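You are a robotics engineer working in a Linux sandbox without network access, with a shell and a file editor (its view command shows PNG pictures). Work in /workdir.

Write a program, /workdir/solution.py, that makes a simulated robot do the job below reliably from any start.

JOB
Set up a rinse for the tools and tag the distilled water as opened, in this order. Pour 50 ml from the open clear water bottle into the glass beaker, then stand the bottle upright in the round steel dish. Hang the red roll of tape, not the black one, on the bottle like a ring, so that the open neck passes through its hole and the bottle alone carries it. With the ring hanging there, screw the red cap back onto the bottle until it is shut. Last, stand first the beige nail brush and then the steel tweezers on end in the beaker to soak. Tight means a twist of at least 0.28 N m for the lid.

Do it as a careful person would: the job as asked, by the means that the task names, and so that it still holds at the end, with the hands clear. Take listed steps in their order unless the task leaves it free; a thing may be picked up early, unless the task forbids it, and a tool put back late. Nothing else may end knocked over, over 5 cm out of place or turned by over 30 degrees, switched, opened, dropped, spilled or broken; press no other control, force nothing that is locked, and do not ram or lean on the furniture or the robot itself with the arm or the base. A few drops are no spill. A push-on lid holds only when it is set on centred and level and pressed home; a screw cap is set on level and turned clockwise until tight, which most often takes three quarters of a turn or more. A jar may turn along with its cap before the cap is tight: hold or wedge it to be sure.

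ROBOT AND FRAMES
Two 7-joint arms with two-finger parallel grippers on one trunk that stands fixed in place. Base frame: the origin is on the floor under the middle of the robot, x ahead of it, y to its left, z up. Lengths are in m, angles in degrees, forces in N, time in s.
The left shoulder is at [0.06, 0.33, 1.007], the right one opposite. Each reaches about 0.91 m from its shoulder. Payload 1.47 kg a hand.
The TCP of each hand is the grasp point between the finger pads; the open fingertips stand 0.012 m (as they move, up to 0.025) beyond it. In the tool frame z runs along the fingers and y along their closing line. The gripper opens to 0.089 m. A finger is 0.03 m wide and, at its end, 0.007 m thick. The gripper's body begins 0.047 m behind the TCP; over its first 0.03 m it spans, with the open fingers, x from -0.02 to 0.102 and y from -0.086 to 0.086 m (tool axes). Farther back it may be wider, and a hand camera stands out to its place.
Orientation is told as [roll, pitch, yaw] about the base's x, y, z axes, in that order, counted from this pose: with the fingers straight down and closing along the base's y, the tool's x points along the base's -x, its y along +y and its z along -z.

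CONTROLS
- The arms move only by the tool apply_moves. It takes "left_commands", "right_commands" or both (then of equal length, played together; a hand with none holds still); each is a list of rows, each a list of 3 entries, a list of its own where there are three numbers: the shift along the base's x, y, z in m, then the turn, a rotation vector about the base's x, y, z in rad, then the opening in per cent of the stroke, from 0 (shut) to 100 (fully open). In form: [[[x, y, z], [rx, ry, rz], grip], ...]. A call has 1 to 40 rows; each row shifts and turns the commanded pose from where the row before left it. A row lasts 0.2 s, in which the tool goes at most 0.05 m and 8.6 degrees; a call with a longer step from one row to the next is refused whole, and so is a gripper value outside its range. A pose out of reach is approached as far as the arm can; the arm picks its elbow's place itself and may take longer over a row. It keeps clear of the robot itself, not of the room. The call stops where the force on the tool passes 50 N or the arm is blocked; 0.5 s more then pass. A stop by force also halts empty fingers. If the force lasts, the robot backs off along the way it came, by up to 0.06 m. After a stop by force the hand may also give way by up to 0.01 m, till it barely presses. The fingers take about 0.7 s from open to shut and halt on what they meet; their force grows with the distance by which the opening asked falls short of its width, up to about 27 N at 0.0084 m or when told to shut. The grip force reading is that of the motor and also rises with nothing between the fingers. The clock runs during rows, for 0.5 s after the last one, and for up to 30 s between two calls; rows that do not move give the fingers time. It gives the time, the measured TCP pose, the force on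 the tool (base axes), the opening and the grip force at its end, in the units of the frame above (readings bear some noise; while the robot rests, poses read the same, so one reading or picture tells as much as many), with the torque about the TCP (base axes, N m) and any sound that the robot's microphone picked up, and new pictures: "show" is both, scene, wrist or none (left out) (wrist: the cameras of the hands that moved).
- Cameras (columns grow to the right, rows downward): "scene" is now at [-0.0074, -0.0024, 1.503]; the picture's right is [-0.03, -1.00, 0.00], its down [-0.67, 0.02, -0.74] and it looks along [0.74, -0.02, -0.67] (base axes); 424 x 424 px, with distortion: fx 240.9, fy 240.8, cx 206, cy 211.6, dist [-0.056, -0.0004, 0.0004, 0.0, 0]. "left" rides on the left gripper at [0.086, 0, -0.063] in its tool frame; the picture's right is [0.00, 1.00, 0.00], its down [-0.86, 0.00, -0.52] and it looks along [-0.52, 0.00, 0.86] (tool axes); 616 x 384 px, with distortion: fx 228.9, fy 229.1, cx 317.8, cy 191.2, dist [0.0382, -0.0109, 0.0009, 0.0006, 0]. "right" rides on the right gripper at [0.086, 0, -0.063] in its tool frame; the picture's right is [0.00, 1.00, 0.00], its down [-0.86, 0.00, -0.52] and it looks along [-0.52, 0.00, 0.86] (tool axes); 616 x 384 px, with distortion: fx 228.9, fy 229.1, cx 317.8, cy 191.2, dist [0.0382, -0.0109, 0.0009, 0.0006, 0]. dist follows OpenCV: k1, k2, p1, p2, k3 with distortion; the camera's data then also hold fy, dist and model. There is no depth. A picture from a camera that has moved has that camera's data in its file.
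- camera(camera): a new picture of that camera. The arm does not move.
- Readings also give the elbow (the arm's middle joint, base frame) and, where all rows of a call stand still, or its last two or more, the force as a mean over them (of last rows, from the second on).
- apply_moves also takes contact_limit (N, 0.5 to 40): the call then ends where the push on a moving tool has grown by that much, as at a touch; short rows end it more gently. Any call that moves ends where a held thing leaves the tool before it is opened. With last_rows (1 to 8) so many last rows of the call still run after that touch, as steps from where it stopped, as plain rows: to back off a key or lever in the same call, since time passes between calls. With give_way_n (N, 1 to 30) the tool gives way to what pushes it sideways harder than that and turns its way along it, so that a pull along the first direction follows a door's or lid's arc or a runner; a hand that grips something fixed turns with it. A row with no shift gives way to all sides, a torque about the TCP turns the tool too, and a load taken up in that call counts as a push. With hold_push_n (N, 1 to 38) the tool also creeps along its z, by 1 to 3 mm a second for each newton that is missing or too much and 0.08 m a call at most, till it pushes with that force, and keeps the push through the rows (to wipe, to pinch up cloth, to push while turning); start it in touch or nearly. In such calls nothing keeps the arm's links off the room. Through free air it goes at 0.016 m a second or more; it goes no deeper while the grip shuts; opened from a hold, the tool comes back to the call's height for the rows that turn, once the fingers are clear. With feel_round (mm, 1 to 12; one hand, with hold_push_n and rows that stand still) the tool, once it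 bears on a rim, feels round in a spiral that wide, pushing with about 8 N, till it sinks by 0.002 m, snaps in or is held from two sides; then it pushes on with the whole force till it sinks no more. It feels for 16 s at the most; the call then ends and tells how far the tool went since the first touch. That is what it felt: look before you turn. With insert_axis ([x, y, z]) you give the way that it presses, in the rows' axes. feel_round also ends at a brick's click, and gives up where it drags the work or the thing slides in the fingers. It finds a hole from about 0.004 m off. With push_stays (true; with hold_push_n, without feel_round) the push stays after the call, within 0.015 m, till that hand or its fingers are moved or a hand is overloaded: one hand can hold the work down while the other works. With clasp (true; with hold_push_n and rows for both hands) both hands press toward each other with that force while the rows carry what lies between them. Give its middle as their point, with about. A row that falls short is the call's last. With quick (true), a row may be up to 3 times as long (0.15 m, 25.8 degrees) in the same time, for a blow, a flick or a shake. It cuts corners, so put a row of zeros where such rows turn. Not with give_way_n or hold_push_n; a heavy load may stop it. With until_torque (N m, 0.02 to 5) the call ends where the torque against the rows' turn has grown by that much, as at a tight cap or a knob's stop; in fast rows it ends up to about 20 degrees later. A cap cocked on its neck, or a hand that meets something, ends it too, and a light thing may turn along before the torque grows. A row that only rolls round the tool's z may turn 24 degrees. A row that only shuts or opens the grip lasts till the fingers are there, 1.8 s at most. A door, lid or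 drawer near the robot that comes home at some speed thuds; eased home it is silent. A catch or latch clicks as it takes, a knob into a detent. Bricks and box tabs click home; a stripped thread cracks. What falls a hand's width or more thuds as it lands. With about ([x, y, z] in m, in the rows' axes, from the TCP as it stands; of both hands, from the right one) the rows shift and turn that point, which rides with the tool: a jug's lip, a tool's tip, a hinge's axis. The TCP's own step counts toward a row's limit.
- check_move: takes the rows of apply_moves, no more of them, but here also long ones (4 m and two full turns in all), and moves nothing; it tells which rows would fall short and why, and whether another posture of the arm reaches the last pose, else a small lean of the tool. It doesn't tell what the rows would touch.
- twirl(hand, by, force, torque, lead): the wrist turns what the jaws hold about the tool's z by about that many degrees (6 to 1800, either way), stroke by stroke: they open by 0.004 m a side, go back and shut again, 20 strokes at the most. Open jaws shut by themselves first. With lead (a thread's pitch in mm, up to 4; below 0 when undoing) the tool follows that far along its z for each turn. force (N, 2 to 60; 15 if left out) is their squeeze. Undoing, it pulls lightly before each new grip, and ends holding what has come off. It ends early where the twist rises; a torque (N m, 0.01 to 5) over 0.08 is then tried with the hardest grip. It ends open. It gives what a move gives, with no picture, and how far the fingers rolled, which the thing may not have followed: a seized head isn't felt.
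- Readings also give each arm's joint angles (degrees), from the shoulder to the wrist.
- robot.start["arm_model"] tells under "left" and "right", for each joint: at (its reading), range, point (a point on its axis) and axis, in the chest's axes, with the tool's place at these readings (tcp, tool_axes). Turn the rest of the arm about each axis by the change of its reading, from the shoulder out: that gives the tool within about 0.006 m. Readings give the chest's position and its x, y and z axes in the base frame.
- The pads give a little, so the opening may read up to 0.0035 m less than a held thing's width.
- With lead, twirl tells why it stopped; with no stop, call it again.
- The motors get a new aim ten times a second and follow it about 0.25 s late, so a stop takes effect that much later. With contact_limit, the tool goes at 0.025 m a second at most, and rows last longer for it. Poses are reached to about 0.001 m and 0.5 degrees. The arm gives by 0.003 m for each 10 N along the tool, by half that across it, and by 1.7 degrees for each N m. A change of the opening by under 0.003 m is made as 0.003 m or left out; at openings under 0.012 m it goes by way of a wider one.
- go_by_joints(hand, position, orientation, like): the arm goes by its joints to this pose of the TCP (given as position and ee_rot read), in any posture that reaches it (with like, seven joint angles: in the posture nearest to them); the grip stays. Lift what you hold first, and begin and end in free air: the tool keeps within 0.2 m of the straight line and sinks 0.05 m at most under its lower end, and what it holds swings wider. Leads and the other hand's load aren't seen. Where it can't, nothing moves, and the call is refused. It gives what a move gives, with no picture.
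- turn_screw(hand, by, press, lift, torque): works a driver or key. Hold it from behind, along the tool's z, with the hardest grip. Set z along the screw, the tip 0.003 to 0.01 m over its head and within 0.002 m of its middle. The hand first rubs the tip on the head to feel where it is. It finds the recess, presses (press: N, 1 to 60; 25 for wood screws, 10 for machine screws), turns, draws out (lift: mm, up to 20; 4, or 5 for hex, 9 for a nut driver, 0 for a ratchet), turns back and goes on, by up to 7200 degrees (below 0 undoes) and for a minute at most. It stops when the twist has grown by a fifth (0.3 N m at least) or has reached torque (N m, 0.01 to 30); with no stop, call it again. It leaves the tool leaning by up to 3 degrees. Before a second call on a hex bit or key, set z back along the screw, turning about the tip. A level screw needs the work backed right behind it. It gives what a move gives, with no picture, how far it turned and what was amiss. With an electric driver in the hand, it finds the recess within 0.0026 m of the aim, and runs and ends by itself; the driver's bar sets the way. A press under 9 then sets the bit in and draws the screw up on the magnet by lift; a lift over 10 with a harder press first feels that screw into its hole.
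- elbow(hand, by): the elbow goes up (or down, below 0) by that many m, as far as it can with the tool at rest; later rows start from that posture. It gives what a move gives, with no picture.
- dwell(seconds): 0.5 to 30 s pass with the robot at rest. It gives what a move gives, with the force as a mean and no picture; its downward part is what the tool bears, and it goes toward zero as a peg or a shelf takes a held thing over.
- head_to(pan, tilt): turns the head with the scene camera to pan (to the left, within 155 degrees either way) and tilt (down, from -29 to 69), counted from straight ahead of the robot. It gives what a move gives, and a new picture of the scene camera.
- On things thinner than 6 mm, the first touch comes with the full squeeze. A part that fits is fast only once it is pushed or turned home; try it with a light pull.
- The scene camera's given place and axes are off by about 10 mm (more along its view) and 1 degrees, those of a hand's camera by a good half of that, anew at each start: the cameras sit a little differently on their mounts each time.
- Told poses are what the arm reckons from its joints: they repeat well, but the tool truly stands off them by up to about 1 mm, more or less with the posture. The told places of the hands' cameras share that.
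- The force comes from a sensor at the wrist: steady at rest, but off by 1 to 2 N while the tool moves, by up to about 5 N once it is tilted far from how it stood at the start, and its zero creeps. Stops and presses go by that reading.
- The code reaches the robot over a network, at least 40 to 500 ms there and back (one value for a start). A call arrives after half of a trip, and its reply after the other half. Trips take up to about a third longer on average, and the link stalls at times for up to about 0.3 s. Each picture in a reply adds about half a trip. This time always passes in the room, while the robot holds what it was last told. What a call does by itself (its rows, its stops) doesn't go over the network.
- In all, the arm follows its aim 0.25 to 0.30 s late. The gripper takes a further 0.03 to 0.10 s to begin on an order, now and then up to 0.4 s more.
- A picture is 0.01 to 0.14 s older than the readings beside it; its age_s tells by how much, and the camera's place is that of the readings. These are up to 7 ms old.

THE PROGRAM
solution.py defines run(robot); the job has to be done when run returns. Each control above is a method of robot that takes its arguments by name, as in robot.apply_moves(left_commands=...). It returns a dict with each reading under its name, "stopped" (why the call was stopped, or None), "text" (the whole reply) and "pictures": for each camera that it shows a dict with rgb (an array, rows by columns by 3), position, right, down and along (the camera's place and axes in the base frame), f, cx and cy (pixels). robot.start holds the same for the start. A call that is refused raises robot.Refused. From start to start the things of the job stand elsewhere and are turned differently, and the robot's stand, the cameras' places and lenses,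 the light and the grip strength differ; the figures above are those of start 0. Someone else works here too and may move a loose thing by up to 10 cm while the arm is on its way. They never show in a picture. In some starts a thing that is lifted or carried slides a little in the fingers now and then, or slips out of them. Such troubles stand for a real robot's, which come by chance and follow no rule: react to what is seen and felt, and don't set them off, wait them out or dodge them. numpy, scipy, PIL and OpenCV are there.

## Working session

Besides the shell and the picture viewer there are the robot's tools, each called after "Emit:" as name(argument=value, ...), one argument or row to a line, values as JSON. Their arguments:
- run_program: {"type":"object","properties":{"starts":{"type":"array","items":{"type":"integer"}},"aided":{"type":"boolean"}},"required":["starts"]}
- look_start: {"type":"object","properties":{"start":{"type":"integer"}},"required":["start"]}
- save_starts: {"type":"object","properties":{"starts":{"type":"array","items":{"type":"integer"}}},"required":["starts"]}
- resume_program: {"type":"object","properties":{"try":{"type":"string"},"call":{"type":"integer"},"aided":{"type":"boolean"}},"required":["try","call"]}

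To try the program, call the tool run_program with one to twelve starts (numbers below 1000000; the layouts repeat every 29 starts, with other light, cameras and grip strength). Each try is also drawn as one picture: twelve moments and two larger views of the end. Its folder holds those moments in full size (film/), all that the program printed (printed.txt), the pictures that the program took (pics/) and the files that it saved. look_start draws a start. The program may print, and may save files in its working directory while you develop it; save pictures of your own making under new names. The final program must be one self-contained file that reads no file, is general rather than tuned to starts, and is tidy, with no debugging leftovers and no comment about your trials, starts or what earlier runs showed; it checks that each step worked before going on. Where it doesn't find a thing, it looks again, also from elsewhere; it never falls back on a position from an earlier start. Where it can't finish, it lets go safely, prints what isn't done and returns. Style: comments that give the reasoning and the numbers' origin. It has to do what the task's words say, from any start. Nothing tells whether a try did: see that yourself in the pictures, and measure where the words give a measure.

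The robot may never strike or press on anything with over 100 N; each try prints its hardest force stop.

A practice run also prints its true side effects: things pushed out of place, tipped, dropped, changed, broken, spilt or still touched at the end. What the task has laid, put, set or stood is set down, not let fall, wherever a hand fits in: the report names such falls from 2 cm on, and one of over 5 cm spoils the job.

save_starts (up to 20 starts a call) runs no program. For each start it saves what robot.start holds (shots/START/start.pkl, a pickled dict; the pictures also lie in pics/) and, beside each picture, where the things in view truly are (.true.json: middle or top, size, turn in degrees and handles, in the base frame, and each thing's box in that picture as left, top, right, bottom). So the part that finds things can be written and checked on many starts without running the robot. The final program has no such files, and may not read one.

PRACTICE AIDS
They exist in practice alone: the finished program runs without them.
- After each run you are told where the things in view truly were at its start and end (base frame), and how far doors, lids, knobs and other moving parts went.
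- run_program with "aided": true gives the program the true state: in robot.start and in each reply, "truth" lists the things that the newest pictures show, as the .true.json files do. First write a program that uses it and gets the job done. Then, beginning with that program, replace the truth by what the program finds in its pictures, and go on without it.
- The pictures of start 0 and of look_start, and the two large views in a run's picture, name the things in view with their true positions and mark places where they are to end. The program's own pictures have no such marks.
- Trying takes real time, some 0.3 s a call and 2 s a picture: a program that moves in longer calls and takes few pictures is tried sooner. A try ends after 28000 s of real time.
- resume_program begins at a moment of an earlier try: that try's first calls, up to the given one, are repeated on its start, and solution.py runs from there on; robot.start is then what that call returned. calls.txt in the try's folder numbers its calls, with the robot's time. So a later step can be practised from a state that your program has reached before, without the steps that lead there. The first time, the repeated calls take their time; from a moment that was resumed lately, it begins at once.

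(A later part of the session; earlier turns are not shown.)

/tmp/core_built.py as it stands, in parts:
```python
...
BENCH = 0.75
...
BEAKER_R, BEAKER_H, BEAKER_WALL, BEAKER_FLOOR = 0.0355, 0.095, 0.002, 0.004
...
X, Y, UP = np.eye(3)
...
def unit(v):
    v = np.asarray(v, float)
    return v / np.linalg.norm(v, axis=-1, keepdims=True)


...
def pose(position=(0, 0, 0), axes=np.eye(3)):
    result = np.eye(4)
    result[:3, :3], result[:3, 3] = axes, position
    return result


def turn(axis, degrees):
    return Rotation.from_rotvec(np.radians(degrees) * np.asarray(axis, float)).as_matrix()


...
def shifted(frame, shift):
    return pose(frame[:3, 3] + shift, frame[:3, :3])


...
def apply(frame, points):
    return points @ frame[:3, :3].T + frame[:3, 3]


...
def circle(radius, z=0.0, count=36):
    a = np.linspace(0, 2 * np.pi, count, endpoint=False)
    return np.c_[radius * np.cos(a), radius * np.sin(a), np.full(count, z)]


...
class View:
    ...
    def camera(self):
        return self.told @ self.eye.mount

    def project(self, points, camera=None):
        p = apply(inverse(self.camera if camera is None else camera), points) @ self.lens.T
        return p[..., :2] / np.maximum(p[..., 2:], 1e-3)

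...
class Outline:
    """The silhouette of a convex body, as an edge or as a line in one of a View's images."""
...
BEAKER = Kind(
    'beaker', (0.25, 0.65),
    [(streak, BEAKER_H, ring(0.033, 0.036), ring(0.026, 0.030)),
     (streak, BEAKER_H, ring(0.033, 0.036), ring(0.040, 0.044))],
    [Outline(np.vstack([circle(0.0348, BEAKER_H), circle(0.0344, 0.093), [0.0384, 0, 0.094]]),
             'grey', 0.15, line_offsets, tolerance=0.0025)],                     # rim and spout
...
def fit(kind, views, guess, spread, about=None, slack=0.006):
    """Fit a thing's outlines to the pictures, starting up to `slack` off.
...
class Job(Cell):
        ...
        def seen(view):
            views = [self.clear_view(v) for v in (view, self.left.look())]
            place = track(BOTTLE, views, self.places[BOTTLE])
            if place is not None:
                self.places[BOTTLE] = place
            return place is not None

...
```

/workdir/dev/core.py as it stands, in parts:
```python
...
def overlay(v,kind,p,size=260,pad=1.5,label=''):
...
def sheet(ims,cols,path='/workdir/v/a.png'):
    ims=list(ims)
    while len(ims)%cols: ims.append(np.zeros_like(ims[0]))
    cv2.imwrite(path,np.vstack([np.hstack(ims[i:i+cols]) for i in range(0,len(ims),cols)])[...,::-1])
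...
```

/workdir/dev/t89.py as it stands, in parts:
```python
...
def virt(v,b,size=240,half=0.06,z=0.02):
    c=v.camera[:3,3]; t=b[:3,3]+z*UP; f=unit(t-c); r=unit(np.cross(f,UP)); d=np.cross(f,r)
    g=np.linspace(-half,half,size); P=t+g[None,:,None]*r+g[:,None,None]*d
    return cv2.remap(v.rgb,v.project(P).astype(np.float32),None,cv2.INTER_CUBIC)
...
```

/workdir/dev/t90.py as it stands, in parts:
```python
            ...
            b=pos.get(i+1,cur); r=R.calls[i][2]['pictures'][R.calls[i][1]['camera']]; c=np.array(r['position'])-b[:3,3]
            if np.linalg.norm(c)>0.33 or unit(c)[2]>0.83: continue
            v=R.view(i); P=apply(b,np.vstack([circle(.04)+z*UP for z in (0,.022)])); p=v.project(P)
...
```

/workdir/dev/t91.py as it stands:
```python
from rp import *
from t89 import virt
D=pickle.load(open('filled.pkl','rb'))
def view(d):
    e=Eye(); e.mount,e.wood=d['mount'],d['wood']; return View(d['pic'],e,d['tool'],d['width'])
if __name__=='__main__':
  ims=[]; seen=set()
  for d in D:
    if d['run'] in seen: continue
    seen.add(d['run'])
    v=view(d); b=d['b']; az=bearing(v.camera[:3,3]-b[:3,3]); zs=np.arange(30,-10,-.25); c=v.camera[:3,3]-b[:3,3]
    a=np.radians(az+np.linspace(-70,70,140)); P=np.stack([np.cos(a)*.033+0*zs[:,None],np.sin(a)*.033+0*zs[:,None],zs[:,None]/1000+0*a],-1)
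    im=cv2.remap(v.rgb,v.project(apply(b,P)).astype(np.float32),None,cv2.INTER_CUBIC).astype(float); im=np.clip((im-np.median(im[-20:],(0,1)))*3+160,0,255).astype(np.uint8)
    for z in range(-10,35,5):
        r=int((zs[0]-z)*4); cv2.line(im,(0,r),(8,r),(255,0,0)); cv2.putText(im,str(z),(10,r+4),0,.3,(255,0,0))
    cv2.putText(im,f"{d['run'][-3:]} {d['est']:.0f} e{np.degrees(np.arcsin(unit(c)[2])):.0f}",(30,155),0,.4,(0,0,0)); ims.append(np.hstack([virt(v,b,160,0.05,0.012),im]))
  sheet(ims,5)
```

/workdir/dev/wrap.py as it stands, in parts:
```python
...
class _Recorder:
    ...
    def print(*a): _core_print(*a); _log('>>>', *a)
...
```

View /workdir/v/a.png

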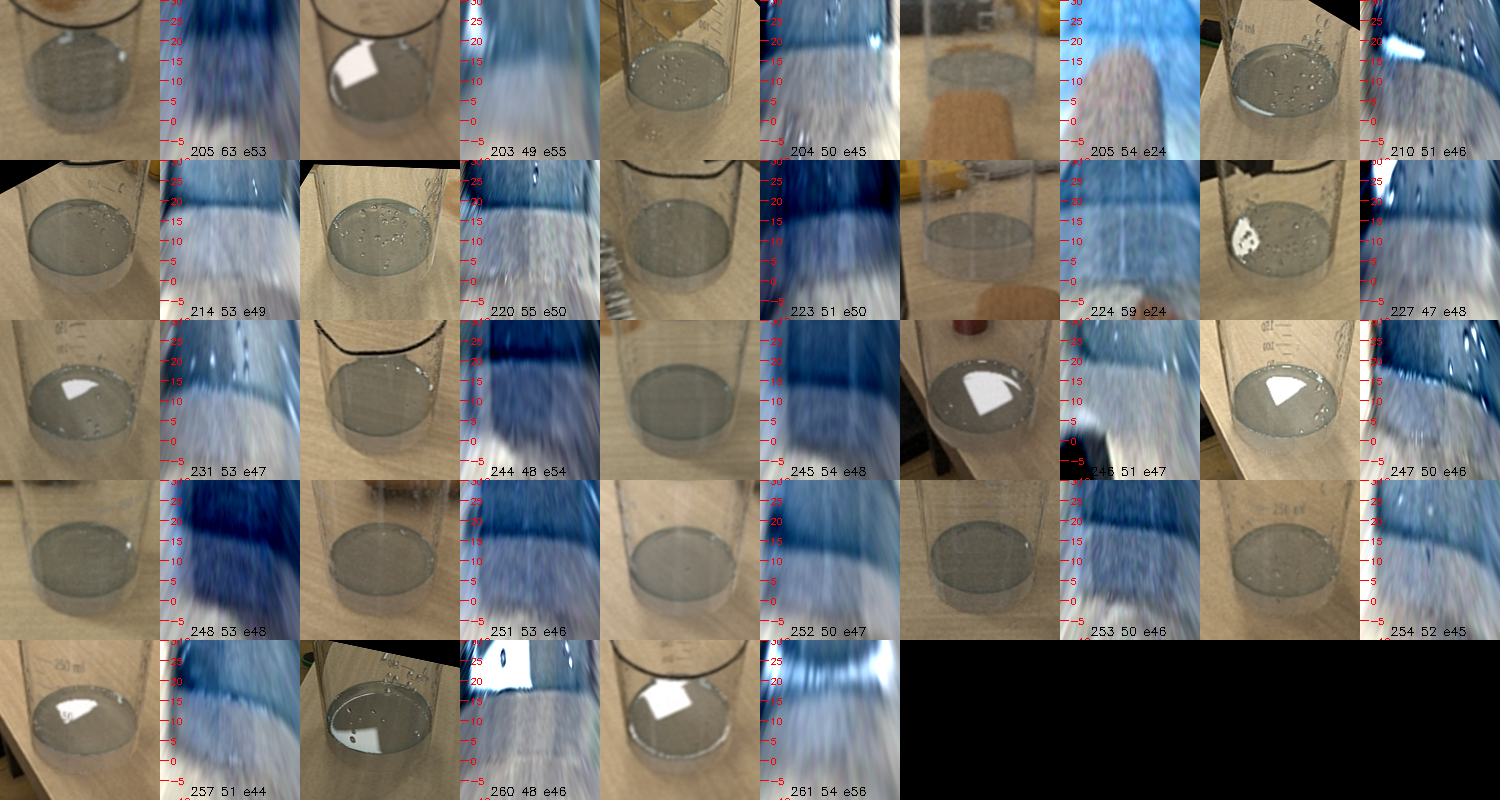

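```bash
cd /workdir && sed -n 150,280p src/b_camera.py | head -30; sed -n 1,260p src/c_find.py
```

```text
    r = residuals(x)
    slopes = np.stack([(residuals(x + 0.01 * d) - r) / 0.01 for d in np.diag(spread)], 1)
    return x - spread * np.linalg.solve(slopes.T @ slopes + np.eye(len(x)),
                                        slopes.T @ r + x / spread)


def match_features(views):
    """Points of the bench seen in several views: each sighting's point, view and ray."""
    sift = cv2.SIFT_create(1500, contrastThreshold=0.02, enable_precise_upscale=True)
    rays, codes = [], []
    for view in views:
        keys, code = sift.detectAndCompute(cv2.cvtColor(view.rgb, cv2.COLOR_RGB2GRAY), None)
        sharp = np.array([k.size < 12 for k in keys])
        rays.append(view.rays(np.array([k.pt for k in keys]))[sharp])
        codes.append(np.sqrt(code / code.sum(1, keepdims=True))[sharp])
    first = np.cumsum([0] + [len(r) for r in rays])
    pairs = []
    for i, one in enumerate(views):
        for j, other in enumerate(views[:i]):
            likeness = codes[i] @ codes[j].T
            b, best = likeness.argmax(1), likeness.max(1)
            mutual = likeness.argmax(0)[b] == np.arange(len(b))
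            likeness[np.arange(len(b)), b] = -1
            a = np.nonzero(mutual & (1 - best < 0.64 * (1 - likeness.max(1))))[0]   # ratio 0.8
            b = b[a]
            # Keep the pairs whose rays meet near the bench, within twice the cameras' error.
            u, v = rays[i][a] @ one.told[:3, :3].T, rays[j][b] @ other.told[:3, :3].T
            base, normal = other.told[:3, 3] - one.told[:3, 3], np.cross(u, v)
            s, t = ((np.cross(base, w) * normal).sum(1) / ((normal ** 2).sum(1) + 1e-12)
                    for w in (v, u))

# ------------------------------------------------------------------------------ finding things
# A thing is found in two steps. Its cues are correlated with a map of the bench, made from all
# views at the cue's height; then its outlines are fitted to the edges in each picture.

def ramp(value, low, high):
    return np.clip((value - low) / (high - low), 0, 1)


# Against the bench's colour, red things have a redness near 0.5, the label's stripe -0.5 and the
# brush 0.13. Steel has a yellowness near -0.1, the brush 0.12 and the floor over 0.2.
def red(view):
    return ramp(view.redness, 0.2, 0.35)


def thin_red(view):
    return cv2.dilate(ramp(view.redness, 0.1, 0.22), np.ones((3, 3)))


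def thin_teal(view):
    return cv2.dilate(ramp(-view.redness, 0.11, 0.2), np.ones((3, 3)))


def steel(view):
    return ramp(-view.yellowness, 0.03, 0.07) * ramp(-abs(view.redness), -0.16, -0.11)


def beige(view):
    return (ramp(view.redness, 0.04, 0.08) * ramp(-view.redness, -0.28, -0.21)
            * ramp(view.redness - view.yellowness, -0.1, -0.05))


def bristly(view):
    return ramp(cv2.blur(view.thin_dark, (5, 5)), 0.025, 0.06)


def smooth_beige(view):
    return beige(view) * (1 - bristly(view))


def streak(view):
    return ramp(view.thin_dark, 0.05, 0.25)


def bare(view):
    tint = np.maximum(abs(view.redness), abs(view.yellowness))
    return ramp(-tint, -0.06, -0.035) * ramp(view.grey, 0.35, 0.5) * (1 - streak(view))


def ring(inner, outer):
    return lambda u, v: (np.hypot(u, v) >= inner) & (np.hypot(u, v) <= outer)


def slab(length, width, aside=0.0):
    return lambda u, v: (abs(u) <= length / 2) & (abs(v - aside) <= width / 2)


def border(length, width, thickness):
    return lambda u, v: (slab(length + 2 * thickness, width + 2 * thickness)(u, v)
                         & ~slab(length, width)(u, v))


def cylinder(radius, low, top):
    return np.vstack([circle(radius, low), circle(radius, top)])


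def rounded(length, width, radius, z):
    arc = circle(radius, z, 20) @ turn(UP, 9)
    return arc + np.sign(arc) * [length / 2 - radius, width / 2 - radius, 0]


@dataclass(eq=False)
class Outline:
    """The silhouette of a convex body, as an edge or as a line in one of a View's images."""
    body: np.ndarray
    image: str
    contrast: float          # the least that counts; below 0 where the image rises outward
    search: callable = edge_offsets
    tolerance: float = 0.0012
    hidden_by: np.ndarray = None    # another convex body; the part that it overlaps is left out
    steepest: float = 90.0          # degrees over the thing's own level from which it still shows


@dataclass(eq=False)
class Kind:
    name: str
    least: tuple             # the cue score and the outline support that it must reach
    cues: list               # (feature, height, a region that has it, a region that has not)
    outlines: list
    columns: list            # what it fills when it stands: (place along its x, radius, height)
    spheres: list = ()       # what it fills when it is carried
    long: bool = False       # whether it has a heading, along its x
    lopsided: bool = False   # whether its cues differ between its left and its right
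    steep: int = 1           # 1 if it shows best from above, -1 if aslant
    leftmost: float = 1.0    # the y beyond which the hand that needs it could not take it

    @property
    def radius(self):
        return max(abs(x) + radius for x, radius, _ in self.columns)


def red_body(radius, low, top, **more):
    return Outline(cylinder(radius, low, top), 'red_level', 0.05, **more)


# The red outlines show up to 1 mm inside the true size, as the sides shade off toward them.
BOTTLE = Kind(
    'bottle', (0.17, 0.5),
    [(thin_red, COLLAR_TOP - 0.001, ring(0.014, 0.018), ring(0.026, 0.032)),
     (thin_teal, LABEL_TOP - 0.002, ring(0.035, 0.040), ring(0.054, 0.060))],
    [red_body(COLLAR_R, COLLAR_LOW, COLLAR_TOP, hidden_by=cylinder(0.0155, COLLAR_TOP + 0.002, BOTTLE_H)),
     # The label's top edge has its teal inside on the far half, and outside on the near half.
     # From above, the bottle's shoulder refracts it out of sight.
     *(Outline(circle(LABEL_R, LABEL_TOP, 60), 'red_level', side * 0.02, steepest=62,
               hidden_by=cylinder(LABEL_R, LABEL_TOP + side * 0.005, LABEL_TOP + side * 0.03))
       for side in (-1, 1))],
    [(0, BOTTLE_R, 0.18), (0, TAPE_R, 0.225), (0, CAP_R, BOTTLE_H + 0.006)],
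    [[0, 0, h, BOTTLE_R] for h in (0.04, 0.07, 0.1, 0.13, SHOULDER_H)]
    + [[0, 0, 0.195, 0.023], [0, 0, 0.226, 0.018]] + [[*p, 0.01] for p in circle(0.029, 0.01, 8)], steep=-1)
BEAKER = Kind(
    'beaker', (0.25, 0.65),
    [(streak, BEAKER_H, ring(0.033, 0.036), ring(0.026, 0.030)),
     (streak, BEAKER_H, ring(0.033, 0.036), ring(0.040, 0.044))],
    [Outline(np.vstack([circle(0.0348, BEAKER_H), circle(0.0344, 0.093), [0.0384, 0, 0.094]]),
             'grey', 0.15, line_offsets, tolerance=0.0025)],                     # rim and spout
    [(0, BEAKER_R + 0.003, BEAKER_H)])
DISH = Kind(
    'dish', (0.3, 0.55),
    [(steel, DISH_H - 0.01, ring(0, 0.064), ring(0.082, 0.095))],
    [Outline(circle(DISH_R, DISH_H, 60), 'warm_level', -0.03)],
    [(0, DISH_R, DISH_H)])
TAPE = Kind(
    'red tape', (0.2, 0.55),
    [(red, TAPE_H, ring(0.023, 0.029), ring(0, 0.015)),
     (red, TAPE_H, ring(0.023, 0.029), ring(0.046, 0.052))],
    [red_body(0.0306, 0.0005, TAPE_H), Outline(circle(TAPE_CORE_R, TAPE_H), 'red_level', -0.05)],
    [(0, TAPE_R, TAPE_H)],
    [[*p, 0.011] for p in circle(0.022, TAPE_H / 2, 8)])
CAP = Kind(
    'cap', (0.35, 0.55),
    [(red, CAP_H, ring(0, 0.015), ring(0.023, 0.029))],
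    [Outline(np.vstack([circle(0.017), circle(0.0161, 0.0208), circle(0.0151, CAP_H)]), 'red_level', 0.05)],
    [(0, CAP_R, CAP_H)],
    [[0, 0, CAP_H / 2, 0.019]])
NAIL_BRUSH = Kind(
    'nail brush', (0.22, 0.65),
    [(beige, 0.03, slab(0.088, 0.030), border(0.105, 0.048, 0.008)),
     (smooth_beige, 0.03, slab(0.07, 0.016), border(0.105, 0.048, 0.008))],
    [Outline(np.vstack([rounded(0.0942, 0.0354, 0.0126, z) for z in (0.017, 0.031)]
                       + [rounded(0.09, 0.0312, 0.0105, BRUSH[2])]), 'red_level', 0.02)],
    [(x, 0.02, BRUSH[2]) for x in (-0.03, -0.01, 0.01, 0.03)],
    [[x, 0, BRUSH[2] / 2, 0.021] for x in (-0.03, -0.01, 0.01, 0.03)], long=True)
STEEL_TWEEZERS = Kind(                                       # their x points to the tips
    'tweezers', (0.4, 0.68),
    [(streak, 0.004, slab(0.1, 0.007), border(0.14, 0.02, 0.006)),
     (bare, 0.004, slab(0.1, 0.008, 0.015), slab(0.1, 0.005)),
     (bare, 0.004, slab(0.1, 0.008, -0.015), slab(0.1, 0.005))],
    [],
    [(x, 0.008, TWEEZERS[2]) for x in np.linspace(-0.055, 0.055, 8)],
    [[x, 0, TWEEZERS[2] / 2, 0.007] for x in np.linspace(-0.054, 0.054, 7)], long=True, leftmost=0.25)
KINDS = (BOTTLE, BEAKER, DISH, TAPE, CAP, NAIL_BRUSH, STEEL_TWEEZERS)


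def rolled_brush(roll, cues, **more):
    """How the brush looks when it lies rolled over by this angle. It fills the same room."""
    frame = pose(BRUSH[2] / 2 * UP, turn(X, roll)) @ pose(-BRUSH[2] / 2 * UP)
    return replace(NAIL_BRUSH, cues=cues, **more, outlines=[
        replace(outline, body=apply(frame, outline.body)) for outline in NAIL_BRUSH.outlines])


# After a fall it may lie on its back, or on its side: leaning on its bristles, or square.
BRUSH_ON_BACK = rolled_brush(180, [(beige, 0.014, slab(0.088, 0.030), border(0.105, 0.048, 0.008)),
                                   (bristly, 0.025, slab(0.07, 0.016), border(0.125, 0.07, 0.008))])
BRUSH_ON_SIDE = [rolled_brush(roll, [(beige, 0.03, slab(0.086, 0.014, -0.006), border(0.105, 0.056, 0.008)),
                                     (bristly, 0.022, slab(0.074, 0.012, 0.012), slab(0.08, 0.01, -0.007))],
                              lopsided=True) for roll in (77, 90)]
GUISES = {NAIL_BRUSH: (NAIL_BRUSH, BRUSH_ON_BACK, *BRUSH_ON_SIDE)}

CELL = 0.002
MOVED = 0.015                                                # three times what a slanting view may be off
REACH = np.array([[0.36, -0.76], [0.88, 0.76]])              # the area in which the hands can work


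def bench_map(views, feature, height, area):
    """A feature on a level plane, averaged over the views, and where it was seen at all."""
    columns, rows = np.ceil((area[1] - area[0]) / CELL).astype(int)
    cells = np.array([[CELL, 0, area[0, 0]], [0, CELL, area[0, 1]], [0, 0, height], [0, 0, 1]])
    grid = np.stack([*np.meshgrid(np.arange(columns), np.arange(rows)),
                     np.ones((rows, columns))], -1).astype(np.float32)
    total, weights = np.zeros((2, rows, columns), np.float32)
    for view in views:
        warp = view.lens @ inverse(view.camera)[:3] @ cells
        value, clear = (cv2.warpPerspective(image, warp, (columns, rows),
                                            flags=cv2.INTER_LINEAR | cv2.WARP_INVERSE_MAP)
                        for image in (feature(view), view.clear))
        depth = grid @ warp[2].astype(np.float32)
        weight = clear * (depth > 0.02) / np.maximum(depth, 0.1) ** 2     # near views are sharper
        total += value * weight
        weights += weight
    return total / (weights + 1e-6), (weights > 0.5).astype(np.float32)


def candidates(kind, views, area, floor=BENCH, count=3):
    """The poses within the area at which the kind's cues fit best, with their scores."""
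    area = np.minimum(area, [1, kind.leftmost]) + [[-0.1], [0.1]]
    maps = {cue[:2]: None for cue in kind.cues}
    for feature, height in maps:
        value, seen = bench_map(views, feature, floor + height, area)
        maps[feature, height] = value / np.maximum(cv2.blur(seen, (15, 15)), 0.6)
    x, y = np.meshgrid(*[np.arange(-48, 49) * CELL] * 2)
    headings, scores = np.arange(0, 360 if kind.lopsided else 180, 6) if kind.long else [0], []
    for angle in headings:
        c, s, _ = heading(angle)
        score = 1.0
        for feature, height, *regions in kind.cues:
            has, lacks = (region(c * x + s * y, c * y - s * x) for region in regions)
            kernel = (has / has.sum() - lacks / lacks.sum()).astype(np.float32)
            rim = min(np.argmax(kernel.any(0)), np.argmax(kernel.any(1)),
                      np.argmax(kernel.any(0)[::-1]), np.argmax(kernel.any(1)[::-1]))
            contrast = cv2.filter2D(maps[feature, height], -1, kernel[rim:97 - rim, rim:97 - rim])
            score = score * np.maximum(contrast[50:-50, 50:-50], 0)
        scores.append(score)
    best, which = np.max(scores, 0) ** (1 / len(kind.cues)), np.argmax(scores, 0)
    found = []
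    for _ in range(count):
        row, column = np.unravel_index(np.argmax(best), best.shape)
        place = area[0] + 0.1 + CELL * np.array([column, row])
        found.append((best[row, column], pose([*place, floor], turn(UP, headings[which[row, column]]))))
        cv2.circle(best, (int(column), int(row)), 20, -1, -1)
    return found


def silhouette(view, body):
    """Points along the outline that a convex body shows, their pixels and outward normals."""
    # The outline is taken in a camera turned toward the body, as part of it may be out of view.
    eye = view.camera[:3, 3]
    local = (body - eye) @ axes_from(body.mean(0) - eye, view.camera[:3, 0])
    flat = view.lens[0, 0] * local[:, :2] / np.maximum(local[:, 2:], 0.005)
    a = cv2.convexHull(flat.astype(np.float32), returnPoints=False)[:, 0]
    b = np.roll(a, -1)
    lengths = np.linalg.norm(flat[b] - flat[a], axis=1)
    ends = np.cumsum(lengths)
    marks = np.linspace(0, ends[-1], int(np.clip(ends[-1] / 3, 24, 100)), endpoint=False)
    side = np.searchsorted(ends, marks, 'right')
    edges = body[b[side]] - body[a[side]]
    points = body[b[side]] - ((ends[side] - marks) / lengths[side])[:, None] * edges
    pixels = view.project(points)
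    return points, pixels, unit(view.project(points + 0.01 * edges) - pixels)[:, ::-1] * [1, -1]


def sight(view, outline, place, slack):
    """Look for an outline in a picture, up to `slack` from where it should be.

    Returns its visible points, the pixels found for them, their normals times the trust in each,
    and three amounts of outline: that found in its place, that visible, and the least worth trusting.
    """
    points, pixels, normals = silhouette(view, apply(place, outline.body))
    depth = apply(inverse(view.camera), points)[:, 2]
    visible = (depth > 0.02) & (np.min([sample(view.clear, pixels + d * normals)[:, 0]
                                        for d in (-2, 2)], 0) > 0.99)
```

```bash
cd /workdir && sed -n 260,385p src/c_find.py; sed -n 1,60p src/a_base.py
```

```text
                                        for d in (-2, 2)], 0) > 0.99)
    if outline.hidden_by is not None:
        hull = cv2.convexHull(view.project(apply(place, outline.hidden_by)).astype(np.float32))
        visible &= [cv2.pointPolygonTest(hull, tuple(p), False) < 0 for p in pixels]
    toward_camera = unit(apply(inverse(place), view.camera[:3, 3]) - outline.body.mean(0))
    if not visible.any() or toward_camera[2] > heading(outline.steepest)[1]:
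        return None
    whole, points, pixels, normals = len(points), points[visible], pixels[visible], normals[visible]
    scale = view.lens[0, 0] / depth[visible]                             # px to the metre
    reach = round(np.clip(max(slack, outline.tolerance, 0.002) * scale.mean(), 2.5, 25) * 2) / 2
    image = np.sign(outline.contrast, dtype=np.float32) * getattr(view, outline.image)
    offsets, strength = outline.search(image, pixels, normals, reach, scale)
    found = strength > abs(outline.contrast)
    trust = found / np.sqrt(1 + (offsets / (0.35 * reach)) ** 2)
    hits = found & (abs(offsets) < np.maximum(1.5, outline.tolerance * scale))
    return (points, pixels + offsets[:, None] * normals, normals * trust[:, None],
            scale.mean() * np.array([hits.sum(), len(hits), min(0.3 * whole, 13)]))


def fit(kind, views, guess, spread, about=None, slack=0.006):
    """Fit a thing's outlines to the pictures, starting up to `slack` off.

    `spread` is how far the pose may differ from the guess (shifts, then turns in rad) in the
    frame `about`. Returns the pose and the share of the visible outline that was found on it.
    """
    about = guess if about is None else about
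    x = np.zeros(6)

    def changed(x):
        return about @ nudge(x) @ inverse(about) @ guess

    for share in (1, 0.6, 0.3, 0.15, 0):
        now = changed(x)
        sightings = [(view, *seen) for view in views for outline in kind.outlines
                     for seen in [sight(view, outline, now, slack * share)] if seen]
        if not sightings:
            return guess, 0.0
        x = gauss_newton(lambda x: np.concatenate(
            [((view.project(apply(changed(x) @ inverse(now), points)) - target) * normals).sum(1)
             for view, points, target, normals, _ in sightings]), x, np.maximum(spread, 1e-6))
    hits, shown, least = np.array([seen[-1] for seen in sightings]).T
    return changed(x), hits.sum() / max(shown.sum(), least.max())


def match_tweezers(views, guess):
    """Place the tweezers by their shade, as their thin shiny arms have no outline to rely on.

    They show as a dark spindle that begins abruptly at the closed end, and widens and fades
    toward the tips. Returns the pose and a support: the tweezers correlate with that spindle by
    0.95 or more, other thin dark things by 0.92 at the most.
    """
    u, v = np.meshgrid(np.arange(-100, 101), np.arange(-40, 41))         # mm along and across
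    points = apply(guess, np.stack([u, v, np.full(u.shape, 4)], -1) / 1000)
    total, weights = np.zeros((2, *u.shape), np.float32)
    for view in views:
        pixels = view.project(points)
        shade = cv2.GaussianBlur(sample(view.shade, pixels), (0, 0), 1)
        around = cv2.morphologyEx(shade, cv2.MORPH_CLOSE, np.ones((25, 1)))
        on_wood = ramp(around / max(np.median(around[30:-30]), 0.05), 0.6, 0.8)   # not beyond its edge
        weight = (cv2.erode(sample(view.clear, pixels), np.ones((5, 5)))
                  / np.linalg.norm(view.camera[:3, 3] - guess[:3, 3]) ** 4)
        total += weight * on_wood * np.clip((around - shade) / (abs(around) + 0.05), 0, 0.7)
        weights += weight
    u, v, found = u[20:-20, 25:-25], v[20:-20, 25:-25], []
    for angle in (flip + a for flip in (0, 180) for a in range(-10, 11)):
        c, s, _ = heading(angle)
        along, across = c * u + s * v, c * v - s * u
        spindle = (np.interp(along, [-65, -56, -28, 0, 28, 56, 64], [0, 0.26, 0.43, 0.44, 0.33, 0.11, 0])
                   * np.exp(-0.5 * (across / (5.1 + along / 43)) ** 2)).astype(np.float32)
        likeness = cv2.matchTemplate(total / (weights + 1e-6), spindle, cv2.TM_CCOEFF_NORMED)
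        _, best, _, (column, row) = cv2.minMaxLoc(likeness)
        found.append((best, angle, (column - 25) / 1000, (row - 20) / 1000))
    best, angle, x, y = max(found)
    return guess @ pose([x, y, 0], turn(UP, angle)), ramp(best, 0.8, 1)


def refine(kind, views, guess):
    """Fit a thing that rests on a level surface, at the height of the guess."""
    if kind is STEEL_TWEEZERS:
        return match_tweezers(views, guess)
    place, support = fit(kind, views, guess, np.array([0.01, 0.01, 0, 0, 0, 0.1 * kind.long]))
    if kind is BEAKER and support > 0.2:         # its spout may point any way, and matters no further
        place, support = max((fit(kind, views, pose(guess[:3, 3], turn(UP, angle)),
                                  np.array([0.01, 0.01, 0, 0, 0, 0.1])) for angle in range(0, 360, 30)),
                             key=lambda fitted: fitted[1])
        place = pose(place[:3, 3])
    return place, support


def finds(kind, views, area, floor=BENCH):
    """The places at which both a kind's cues and its outlines are there, each with its merit."""
    for score, guess in candidates(kind, views, area, floor):
        if score > kind.least[0]:
            place, support = refine(kind, views, guess)
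            if support > kind.least[1]:
                yield score * support, place


def find(kind, views, area, floor=BENCH, doubt=1):
    """Where the thing stands, or None. With `doubt`, its merit has to be so many times the least."""
    merit, place = max(finds(kind, views, area, floor), key=lambda found: found[0], default=(0, None))
    return place if merit > doubt * np.prod(kind.least) else None


def track(kind, views, before, doubt=1):
    """Where a thing is that was last seen at `before`, or None."""
    place, support = refine(kind, views, before)
    if apart(place, before) > MOVED:             # an outline alone may have slid along the line of sight
        support = 0
    if support >= kind.least[1]:
        return place
    # Someone may move a thing by up to 10 cm. If it is nowhere else, a poor view of it will do.
    elsewhere = find(kind, views, before[:2, 3] + [[-0.13], [0.13]], before[2, 3], doubt)
    return place if elsewhere is None and support >= 0.7 * kind.least[1] else elsewhere


def bench_area(views):
    """The corners of the bench's front part, where there is bare wood and so room for things."""
    wood = bench_map(views, bare, BENCH, REACH)[0] > 0.5
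    front = np.argmax(wood.mean(0) > 0.3)
    rows = np.nonzero(wood[:, front + 10:front + 100].mean(1) > 0.3)[0]
    low = REACH[0] + CELL * np.array([front, rows[0]])
    return np.array([low, [min(low[0] + 0.36, REACH[1, 0]), REACH[0, 1] + CELL * rows[-1]]])

"""Pour 50 ml, stand the bottle in the dish, ring it with tape, cap it, and soak two tools.

The right hand pours, holds the bottle and moves the tools; the left hand brings the tape and
the cap. Everything is found with the two hand cameras, which are first calibrated against the
bench and the fingers. Lengths are in m, forces in N, and a pose is a 4 x 4 matrix.
"""
import copy
import warnings
from contextlib import suppress
from dataclasses import dataclass, replace
from functools import cached_property
from itertools import product

import cv2
import numpy as np
from scipy.sparse import coo_matrix
from scipy.sparse.csgraph import connected_components
from scipy.spatial.transform import Rotation

# Sizes of the bench and of the things on it, as measured. Heights count from a thing's foot.
BENCH = 0.75
BOTTLE_R, BOTTLE_H, SHOULDER_H, NECK_H = 0.038, 0.243, 0.16, 0.218
MOUTH_R = 0.014
COLLAR_R, COLLAR_LOW, COLLAR_TOP = 0.0162, 0.218, 0.222    # the red band under the thread
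LABEL_R, LABEL_TOP = 0.0377, 0.14                           # its top stripe is teal
BEAKER_R, BEAKER_H, BEAKER_WALL, BEAKER_FLOOR = 0.0355, 0.095, 0.002, 0.004
DISH_R, DISH_H, DISH_FLOOR, DISH_FLOOR_R = 0.0755, 0.042, 0.014, 0.058
TAPE_R, TAPE_CORE_R, TAPE_HOLE_R, TAPE_H = 0.031, 0.0203, 0.0175, 0.019
CAP_R, CAP_H = 0.0175, 0.022
BRUSH = np.array([0.095, 0.036, 0.034])
TWEEZERS = np.array([0.120, 0.011, 0.009])

X, Y, UP = np.eye(3)
HANDS = ('left', 'right')
STROKE = 0.089
FINGERS_DOWN = np.diag([-1.0, 1.0, -1.0])                   # where roll, pitch and yaw are zero


class Trouble(Exception):
    """A step did not work; the message says how."""


class NoWay(Trouble):
    """No move was found that keeps clear of everything, so nothing has been touched."""


class Refusal(Trouble):
    """The robot refused a call, so nothing has moved."""


# ------------------------------------------------------------------------------------ geometry

def unit(v):
    v = np.asarray(v, float)
    return v / np.linalg.norm(v, axis=-1, keepdims=True)


def heading(degrees):
    return np.array([np.cos(np.radians(degrees)), np.sin(np.radians(degrees)), 0.0])
```

```bash
cd /workdir/dev && export OMP_NUM_THREADS=1 OPENBLAS_NUM_THREADS=1 && sed -i "s/unit(c)\[2\]>0.83/unit(c)[2]>0.92/; s/>0.33 or/>0.36 or/" t90.py && timeout 570 python3 t90.py | tail -c 300; cat > t92.py <<'E'
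from t91 import *
ims=[]; seen={}
for d in D:
    v=view(d); b=d['b']; p=v.project(apply(b,circle(.036,BEAKER_H))); ok=((p>2).all(1)&(p<[613,381]).all(1)).mean()
    c=v.camera[:3,3]-b[:3,3]; print(d['run'],d['i'],d['who'][8:],f'rim {ok:.1f} el {np.degrees(np.arcsin(unit(c)[2])):.0f} d {np.linalg.norm(c)*100:.0f}') if ok>.9 else 0
    if ok>.9 and seen.get(d['run'],0)<2:
        seen[d['run']]=seen.get(d['run'],0)+1
        a=virt(v,b,150,0.05,0.019); r=v.rgb
        v.rgb=np.dstack([np.clip(128+x*900,0,255).astype(np.uint8) for x in [v.redness]*3]); b1=virt(v,b,150,0.05,0.019); ims.append(np.hstack([a,b1]))
sheet(ims[:30],5)
E
python3 t92.py | tail -60
```

```text
rt229 0; 019_start230 0; 019_start231 4; 019_start244 3; 019_start245 5; 019_start246 1; 019_start247 1; 020_start248 1; 020_start249 0; 020_start250 1; 020_start251 2; 020_start252 1; 020_start253 2; 020_start254 1; 020_start257 1; 021_start258 0; 021_start259 0; 021_start260 2; 021_start261 3; 53
011_start205 187 sh/soak/lift/look rim 1.0 el 60 d 30
012_start203 153 soak_brush/soak/take/lift/look rim 1.0 el 62 d 29
012_start205 146 soak_brush/soak/take/reach_for/look rim 1.0 el 37 d 36
012_start205 148 soak_brush/soak/take/reach_for/look rim 1.0 el 24 d 30
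012_start206 148 soak_brush/soak/take/reach_for/look rim 1.0 el 66 d 29
013_start210 141 soak_brush/soak/take/reach_for/look rim 1.0 el 53 d 33
013_start210 147 soak_brush/soak/take/lift/look rim 1.0 el 58 d 30
013_start214 146 soak_brush/soak/take/reach_for/look rim 1.0 el 56 d 32
013_start214 152 soak_brush/soak/take/lift/look rim 1.0 el 62 d 29
018_start220 148 soak_brush/soak/take/reach_for/look rim 1.0 el 60 d 32
018_start223 173 soak_brush/soak/take/reach_for/look rim 1.0 el 50 d 30
018_start227 155 soak_brush/soak/take/reach_for/look rim 1.0 el 48 d 31
019_start231 88 _stand2/look rim 1.0 el 47 d 22
019_start231 146 soak_brush/soak/take/reach_for/look rim 1.0 el 57 d 31
019_start231 162 soak_brush/soak/take/reach_for/look rim 1.0 el 48 d 30
019_start244 143 soak_brush/soak/take/reach_for/look rim 1.0 el 54 d 34
019_start245 89 _stand2/look rim 1.0 el 48 d 22
019_start245 166 soak_brush/soak/take/reach_for/look rim 1.0 el 59 d 31
019_start245 170 soak_brush/soak/take/reach_for/look rim 1.0 el 60 d 31
019_start246 86 _stand2/look rim 1.0 el 47 d 22
019_start247 82 _stand2/look rim 1.0 el 46 d 21
020_start248 88 _stand2/look rim 1.0 el 48 d 21
020_start250 187 soak_brush/soak/take/reach_for/close_in/look rim 1.0 el 65 d 28
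020_start251 90 _stand2/look rim 1.0 el 46 d 22
020_start252 90 _stand2/look rim 1.0 el 47 d 22
020_start253 92 _stand2/look rim 1.0 el 46 d 22
020_start254 88 _stand2/look rim 1.0 el 45 d 23
020_start257 108 _stand2/look rim 1.0 el 44 d 23
021_start260 274 soak_brush/soak/take/reach_for/close_in/look rim 1.0 el 58 d 31
021_start261 252 soak_brush/soak/take/reach_for/close_in/look rim 1.0 el 56 d 33
```

View /workdir/v/a.png

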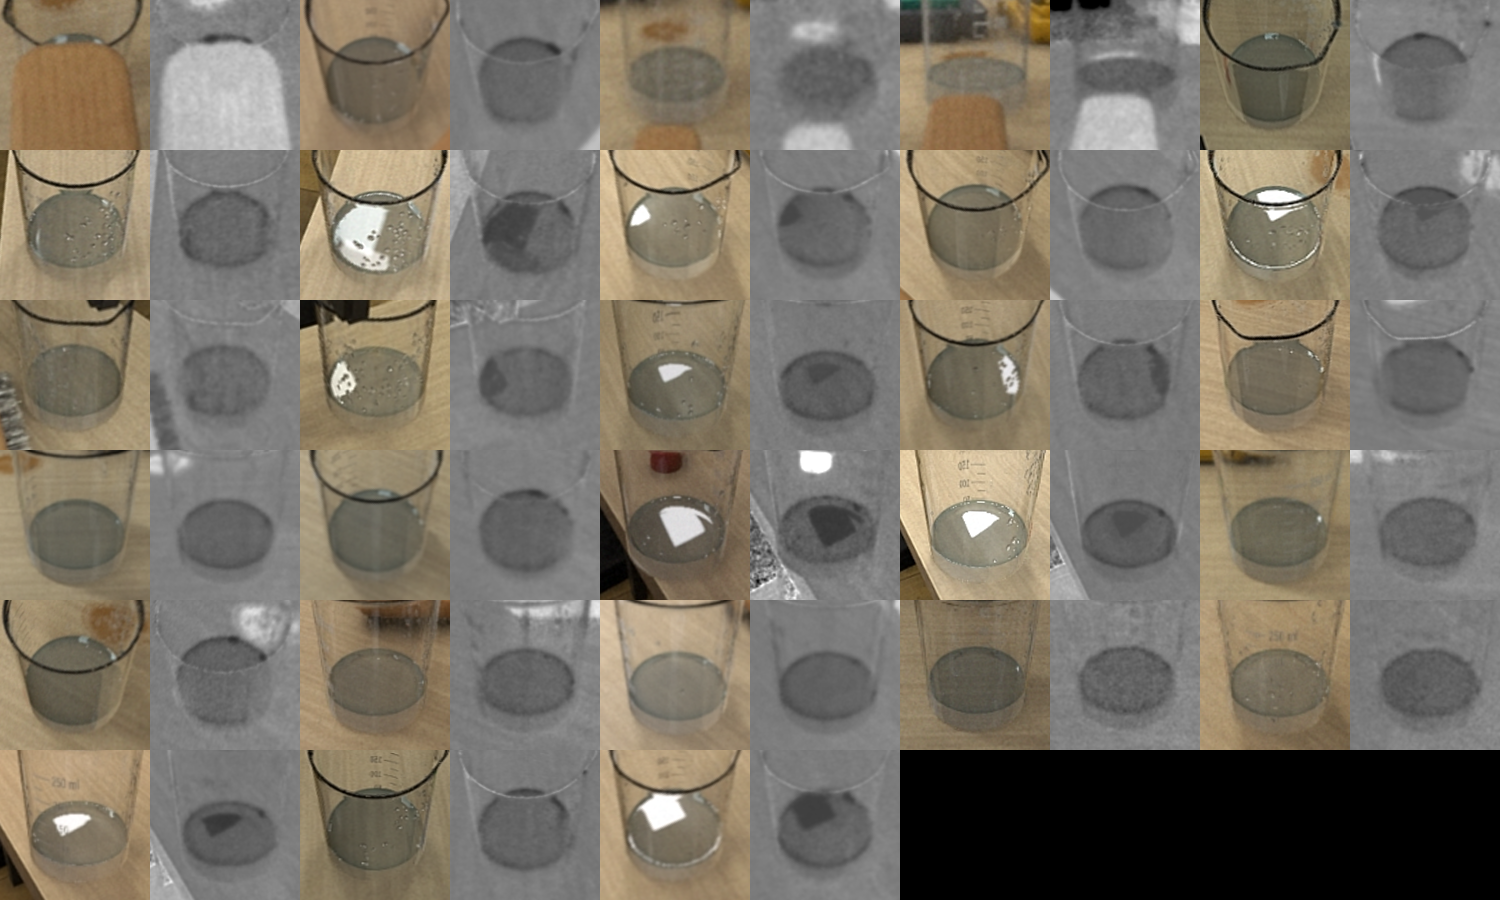

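```bash
cd /workdir/dev && export OMP_NUM_THREADS=1 OPENBLAS_NUM_THREADS=1 && cat > t93.py <<'E'
from t91 import *
def level_fit(v,b,image='redness',contrast=-0.008,r=0.0327,zs=0.001,verbose=False):
    place,sup=max((fit(BEAKER,[v],pose(b[:3,3],turn(UP,a)),np.array([.01,.01,zs,0,0,.1])) for a in range(0,360,30)),key=lambda f:f[1])
    W=replace(BEAKER,outlines=[Outline(circle(r,0,60),image,contrast)])
    w,s2=fit(W,[v],shifted(place,0.019*UP),np.array([0,0,.01,0,0,0]),slack=0.006)
    return place,sup,w,s2,W
if __name__=='__main__':
  ims=[]
  for d in D:
    v=view(d); b=d['b']; p=v.project(apply(b,circle(.036,BEAKER_H))); ok=((p>2).all(1)&(p<[613,381]).all(1)).mean()
    c=v.camera[:3,3]-b[:3,3]; el=np.degrees(np.arcsin(unit(c)[2]))
    if ok<.9 or el>54: continue
    out=[]
    for zs in (0,0.001,0.01):
        place,sup,w,s2,W=level_fit(v,b,zs=zs); out.append(f'{1000*(w[2,3]-place[2,3]):.1f} (dz {1000*(place[2,3]-BENCH):.1f})')
        if zs==0.001: ims.append(np.hstack([overlay(v,BEAKER,place,200,1.2,d['run'][-3:]),overlay(v,W,w,200,1.3)]))
    print(d['run'],d['i'],f"el {el:.0f} d {np.linalg.norm(c)*100:.0f} est {d['est']:.0f} -> {4+.298*d['est']:.1f}  sup {sup:.2f} {s2:.2f}",*out)
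  sheet(ims,4)
E
python3 t93.py
```

```text
012_start205 146 el 37 d 36 est 54 -> 20.1  sup 0.37 0.59 17.3 (dz -0.0) 17.4 (dz -0.1) 17.0 (dz -3.3)
012_start205 148 el 24 d 30 est 54 -> 20.1  sup 0.54 0.47 16.4 (dz 0.0) 16.6 (dz 0.6) 17.7 (dz 1.5)
013_start210 141 el 53 d 33 est 51 -> 19.2  sup 1.00 0.86 16.1 (dz -0.0) 15.8 (dz -0.4) 15.8 (dz -0.6)
018_start223 173 el 50 d 30 est 51 -> 19.2  sup 0.94 0.87 15.6 (dz 0.0) 15.7 (dz 0.5) 15.7 (dz 1.4)
018_start227 155 el 48 d 31 est 47 -> 18.0  sup 0.86 0.80 15.0 (dz 0.0) 15.1 (dz -0.2) 16.8 (dz 3.4)
019_start231 88 el 47 d 22 est 53 -> 19.8  sup 0.75 0.75 14.3 (dz 0.0) 16.3 (dz 3.3) 17.1 (dz 4.4)
019_start231 162 el 48 d 30 est 53 -> 19.8  sup 0.88 0.71 15.1 (dz 0.0) 15.0 (dz 0.1) 16.9 (dz 5.0)
019_start245 89 el 48 d 22 est 54 -> 20.1  sup 0.65 0.80 13.1 (dz 0.0) 13.5 (dz 1.0) 14.9 (dz 3.4)
019_start246 86 el 47 d 22 est 51 -> 19.2  sup 0.65 0.83 15.9 (dz 0.0) 15.7 (dz -0.7) 16.2 (dz 0.4)
019_start247 82 el 46 d 21 est 50 -> 18.9  sup 0.60 0.96 13.6 (dz 0.0) 13.5 (dz 0.2) 13.7 (dz 0.4)
020_start248 88 el 48 d 21 est 53 -> 19.8  sup 0.83 0.76 13.6 (dz 0.0) 13.5 (dz 0.3) 14.0 (dz 0.5)
020_start251 90 el 46 d 22 est 53 -> 19.8  sup 0.67 0.95 15.8 (dz 0.0) 16.3 (dz 0.4) 16.4 (dz 1.1)
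020_start252 90 el 47 d 22 est 50 -> 18.9  sup 0.70 0.83 14.2 (dz -0.0) 13.0 (dz -2.0) 13.0 (dz -2.1)
020_start253 92 el 46 d 22 est 50 -> 18.9  sup 0.74 0.90 15.8 (dz -0.0) 15.6 (dz -0.3) 15.5 (dz -0.2)
020_start254 88 el 45 d 23 est 52 -> 19.5  sup 0.85 0.83 14.4 (dz 0.0) 15.4 (dz 2.1) 16.5 (dz 4.4)
020_start257 108 el 44 d 23 est 51 -> 19.2  sup 0.65 0.85 15.1 (dz -0.0) 14.5 (dz -0.9) 14.4 (dz -1.0)
```

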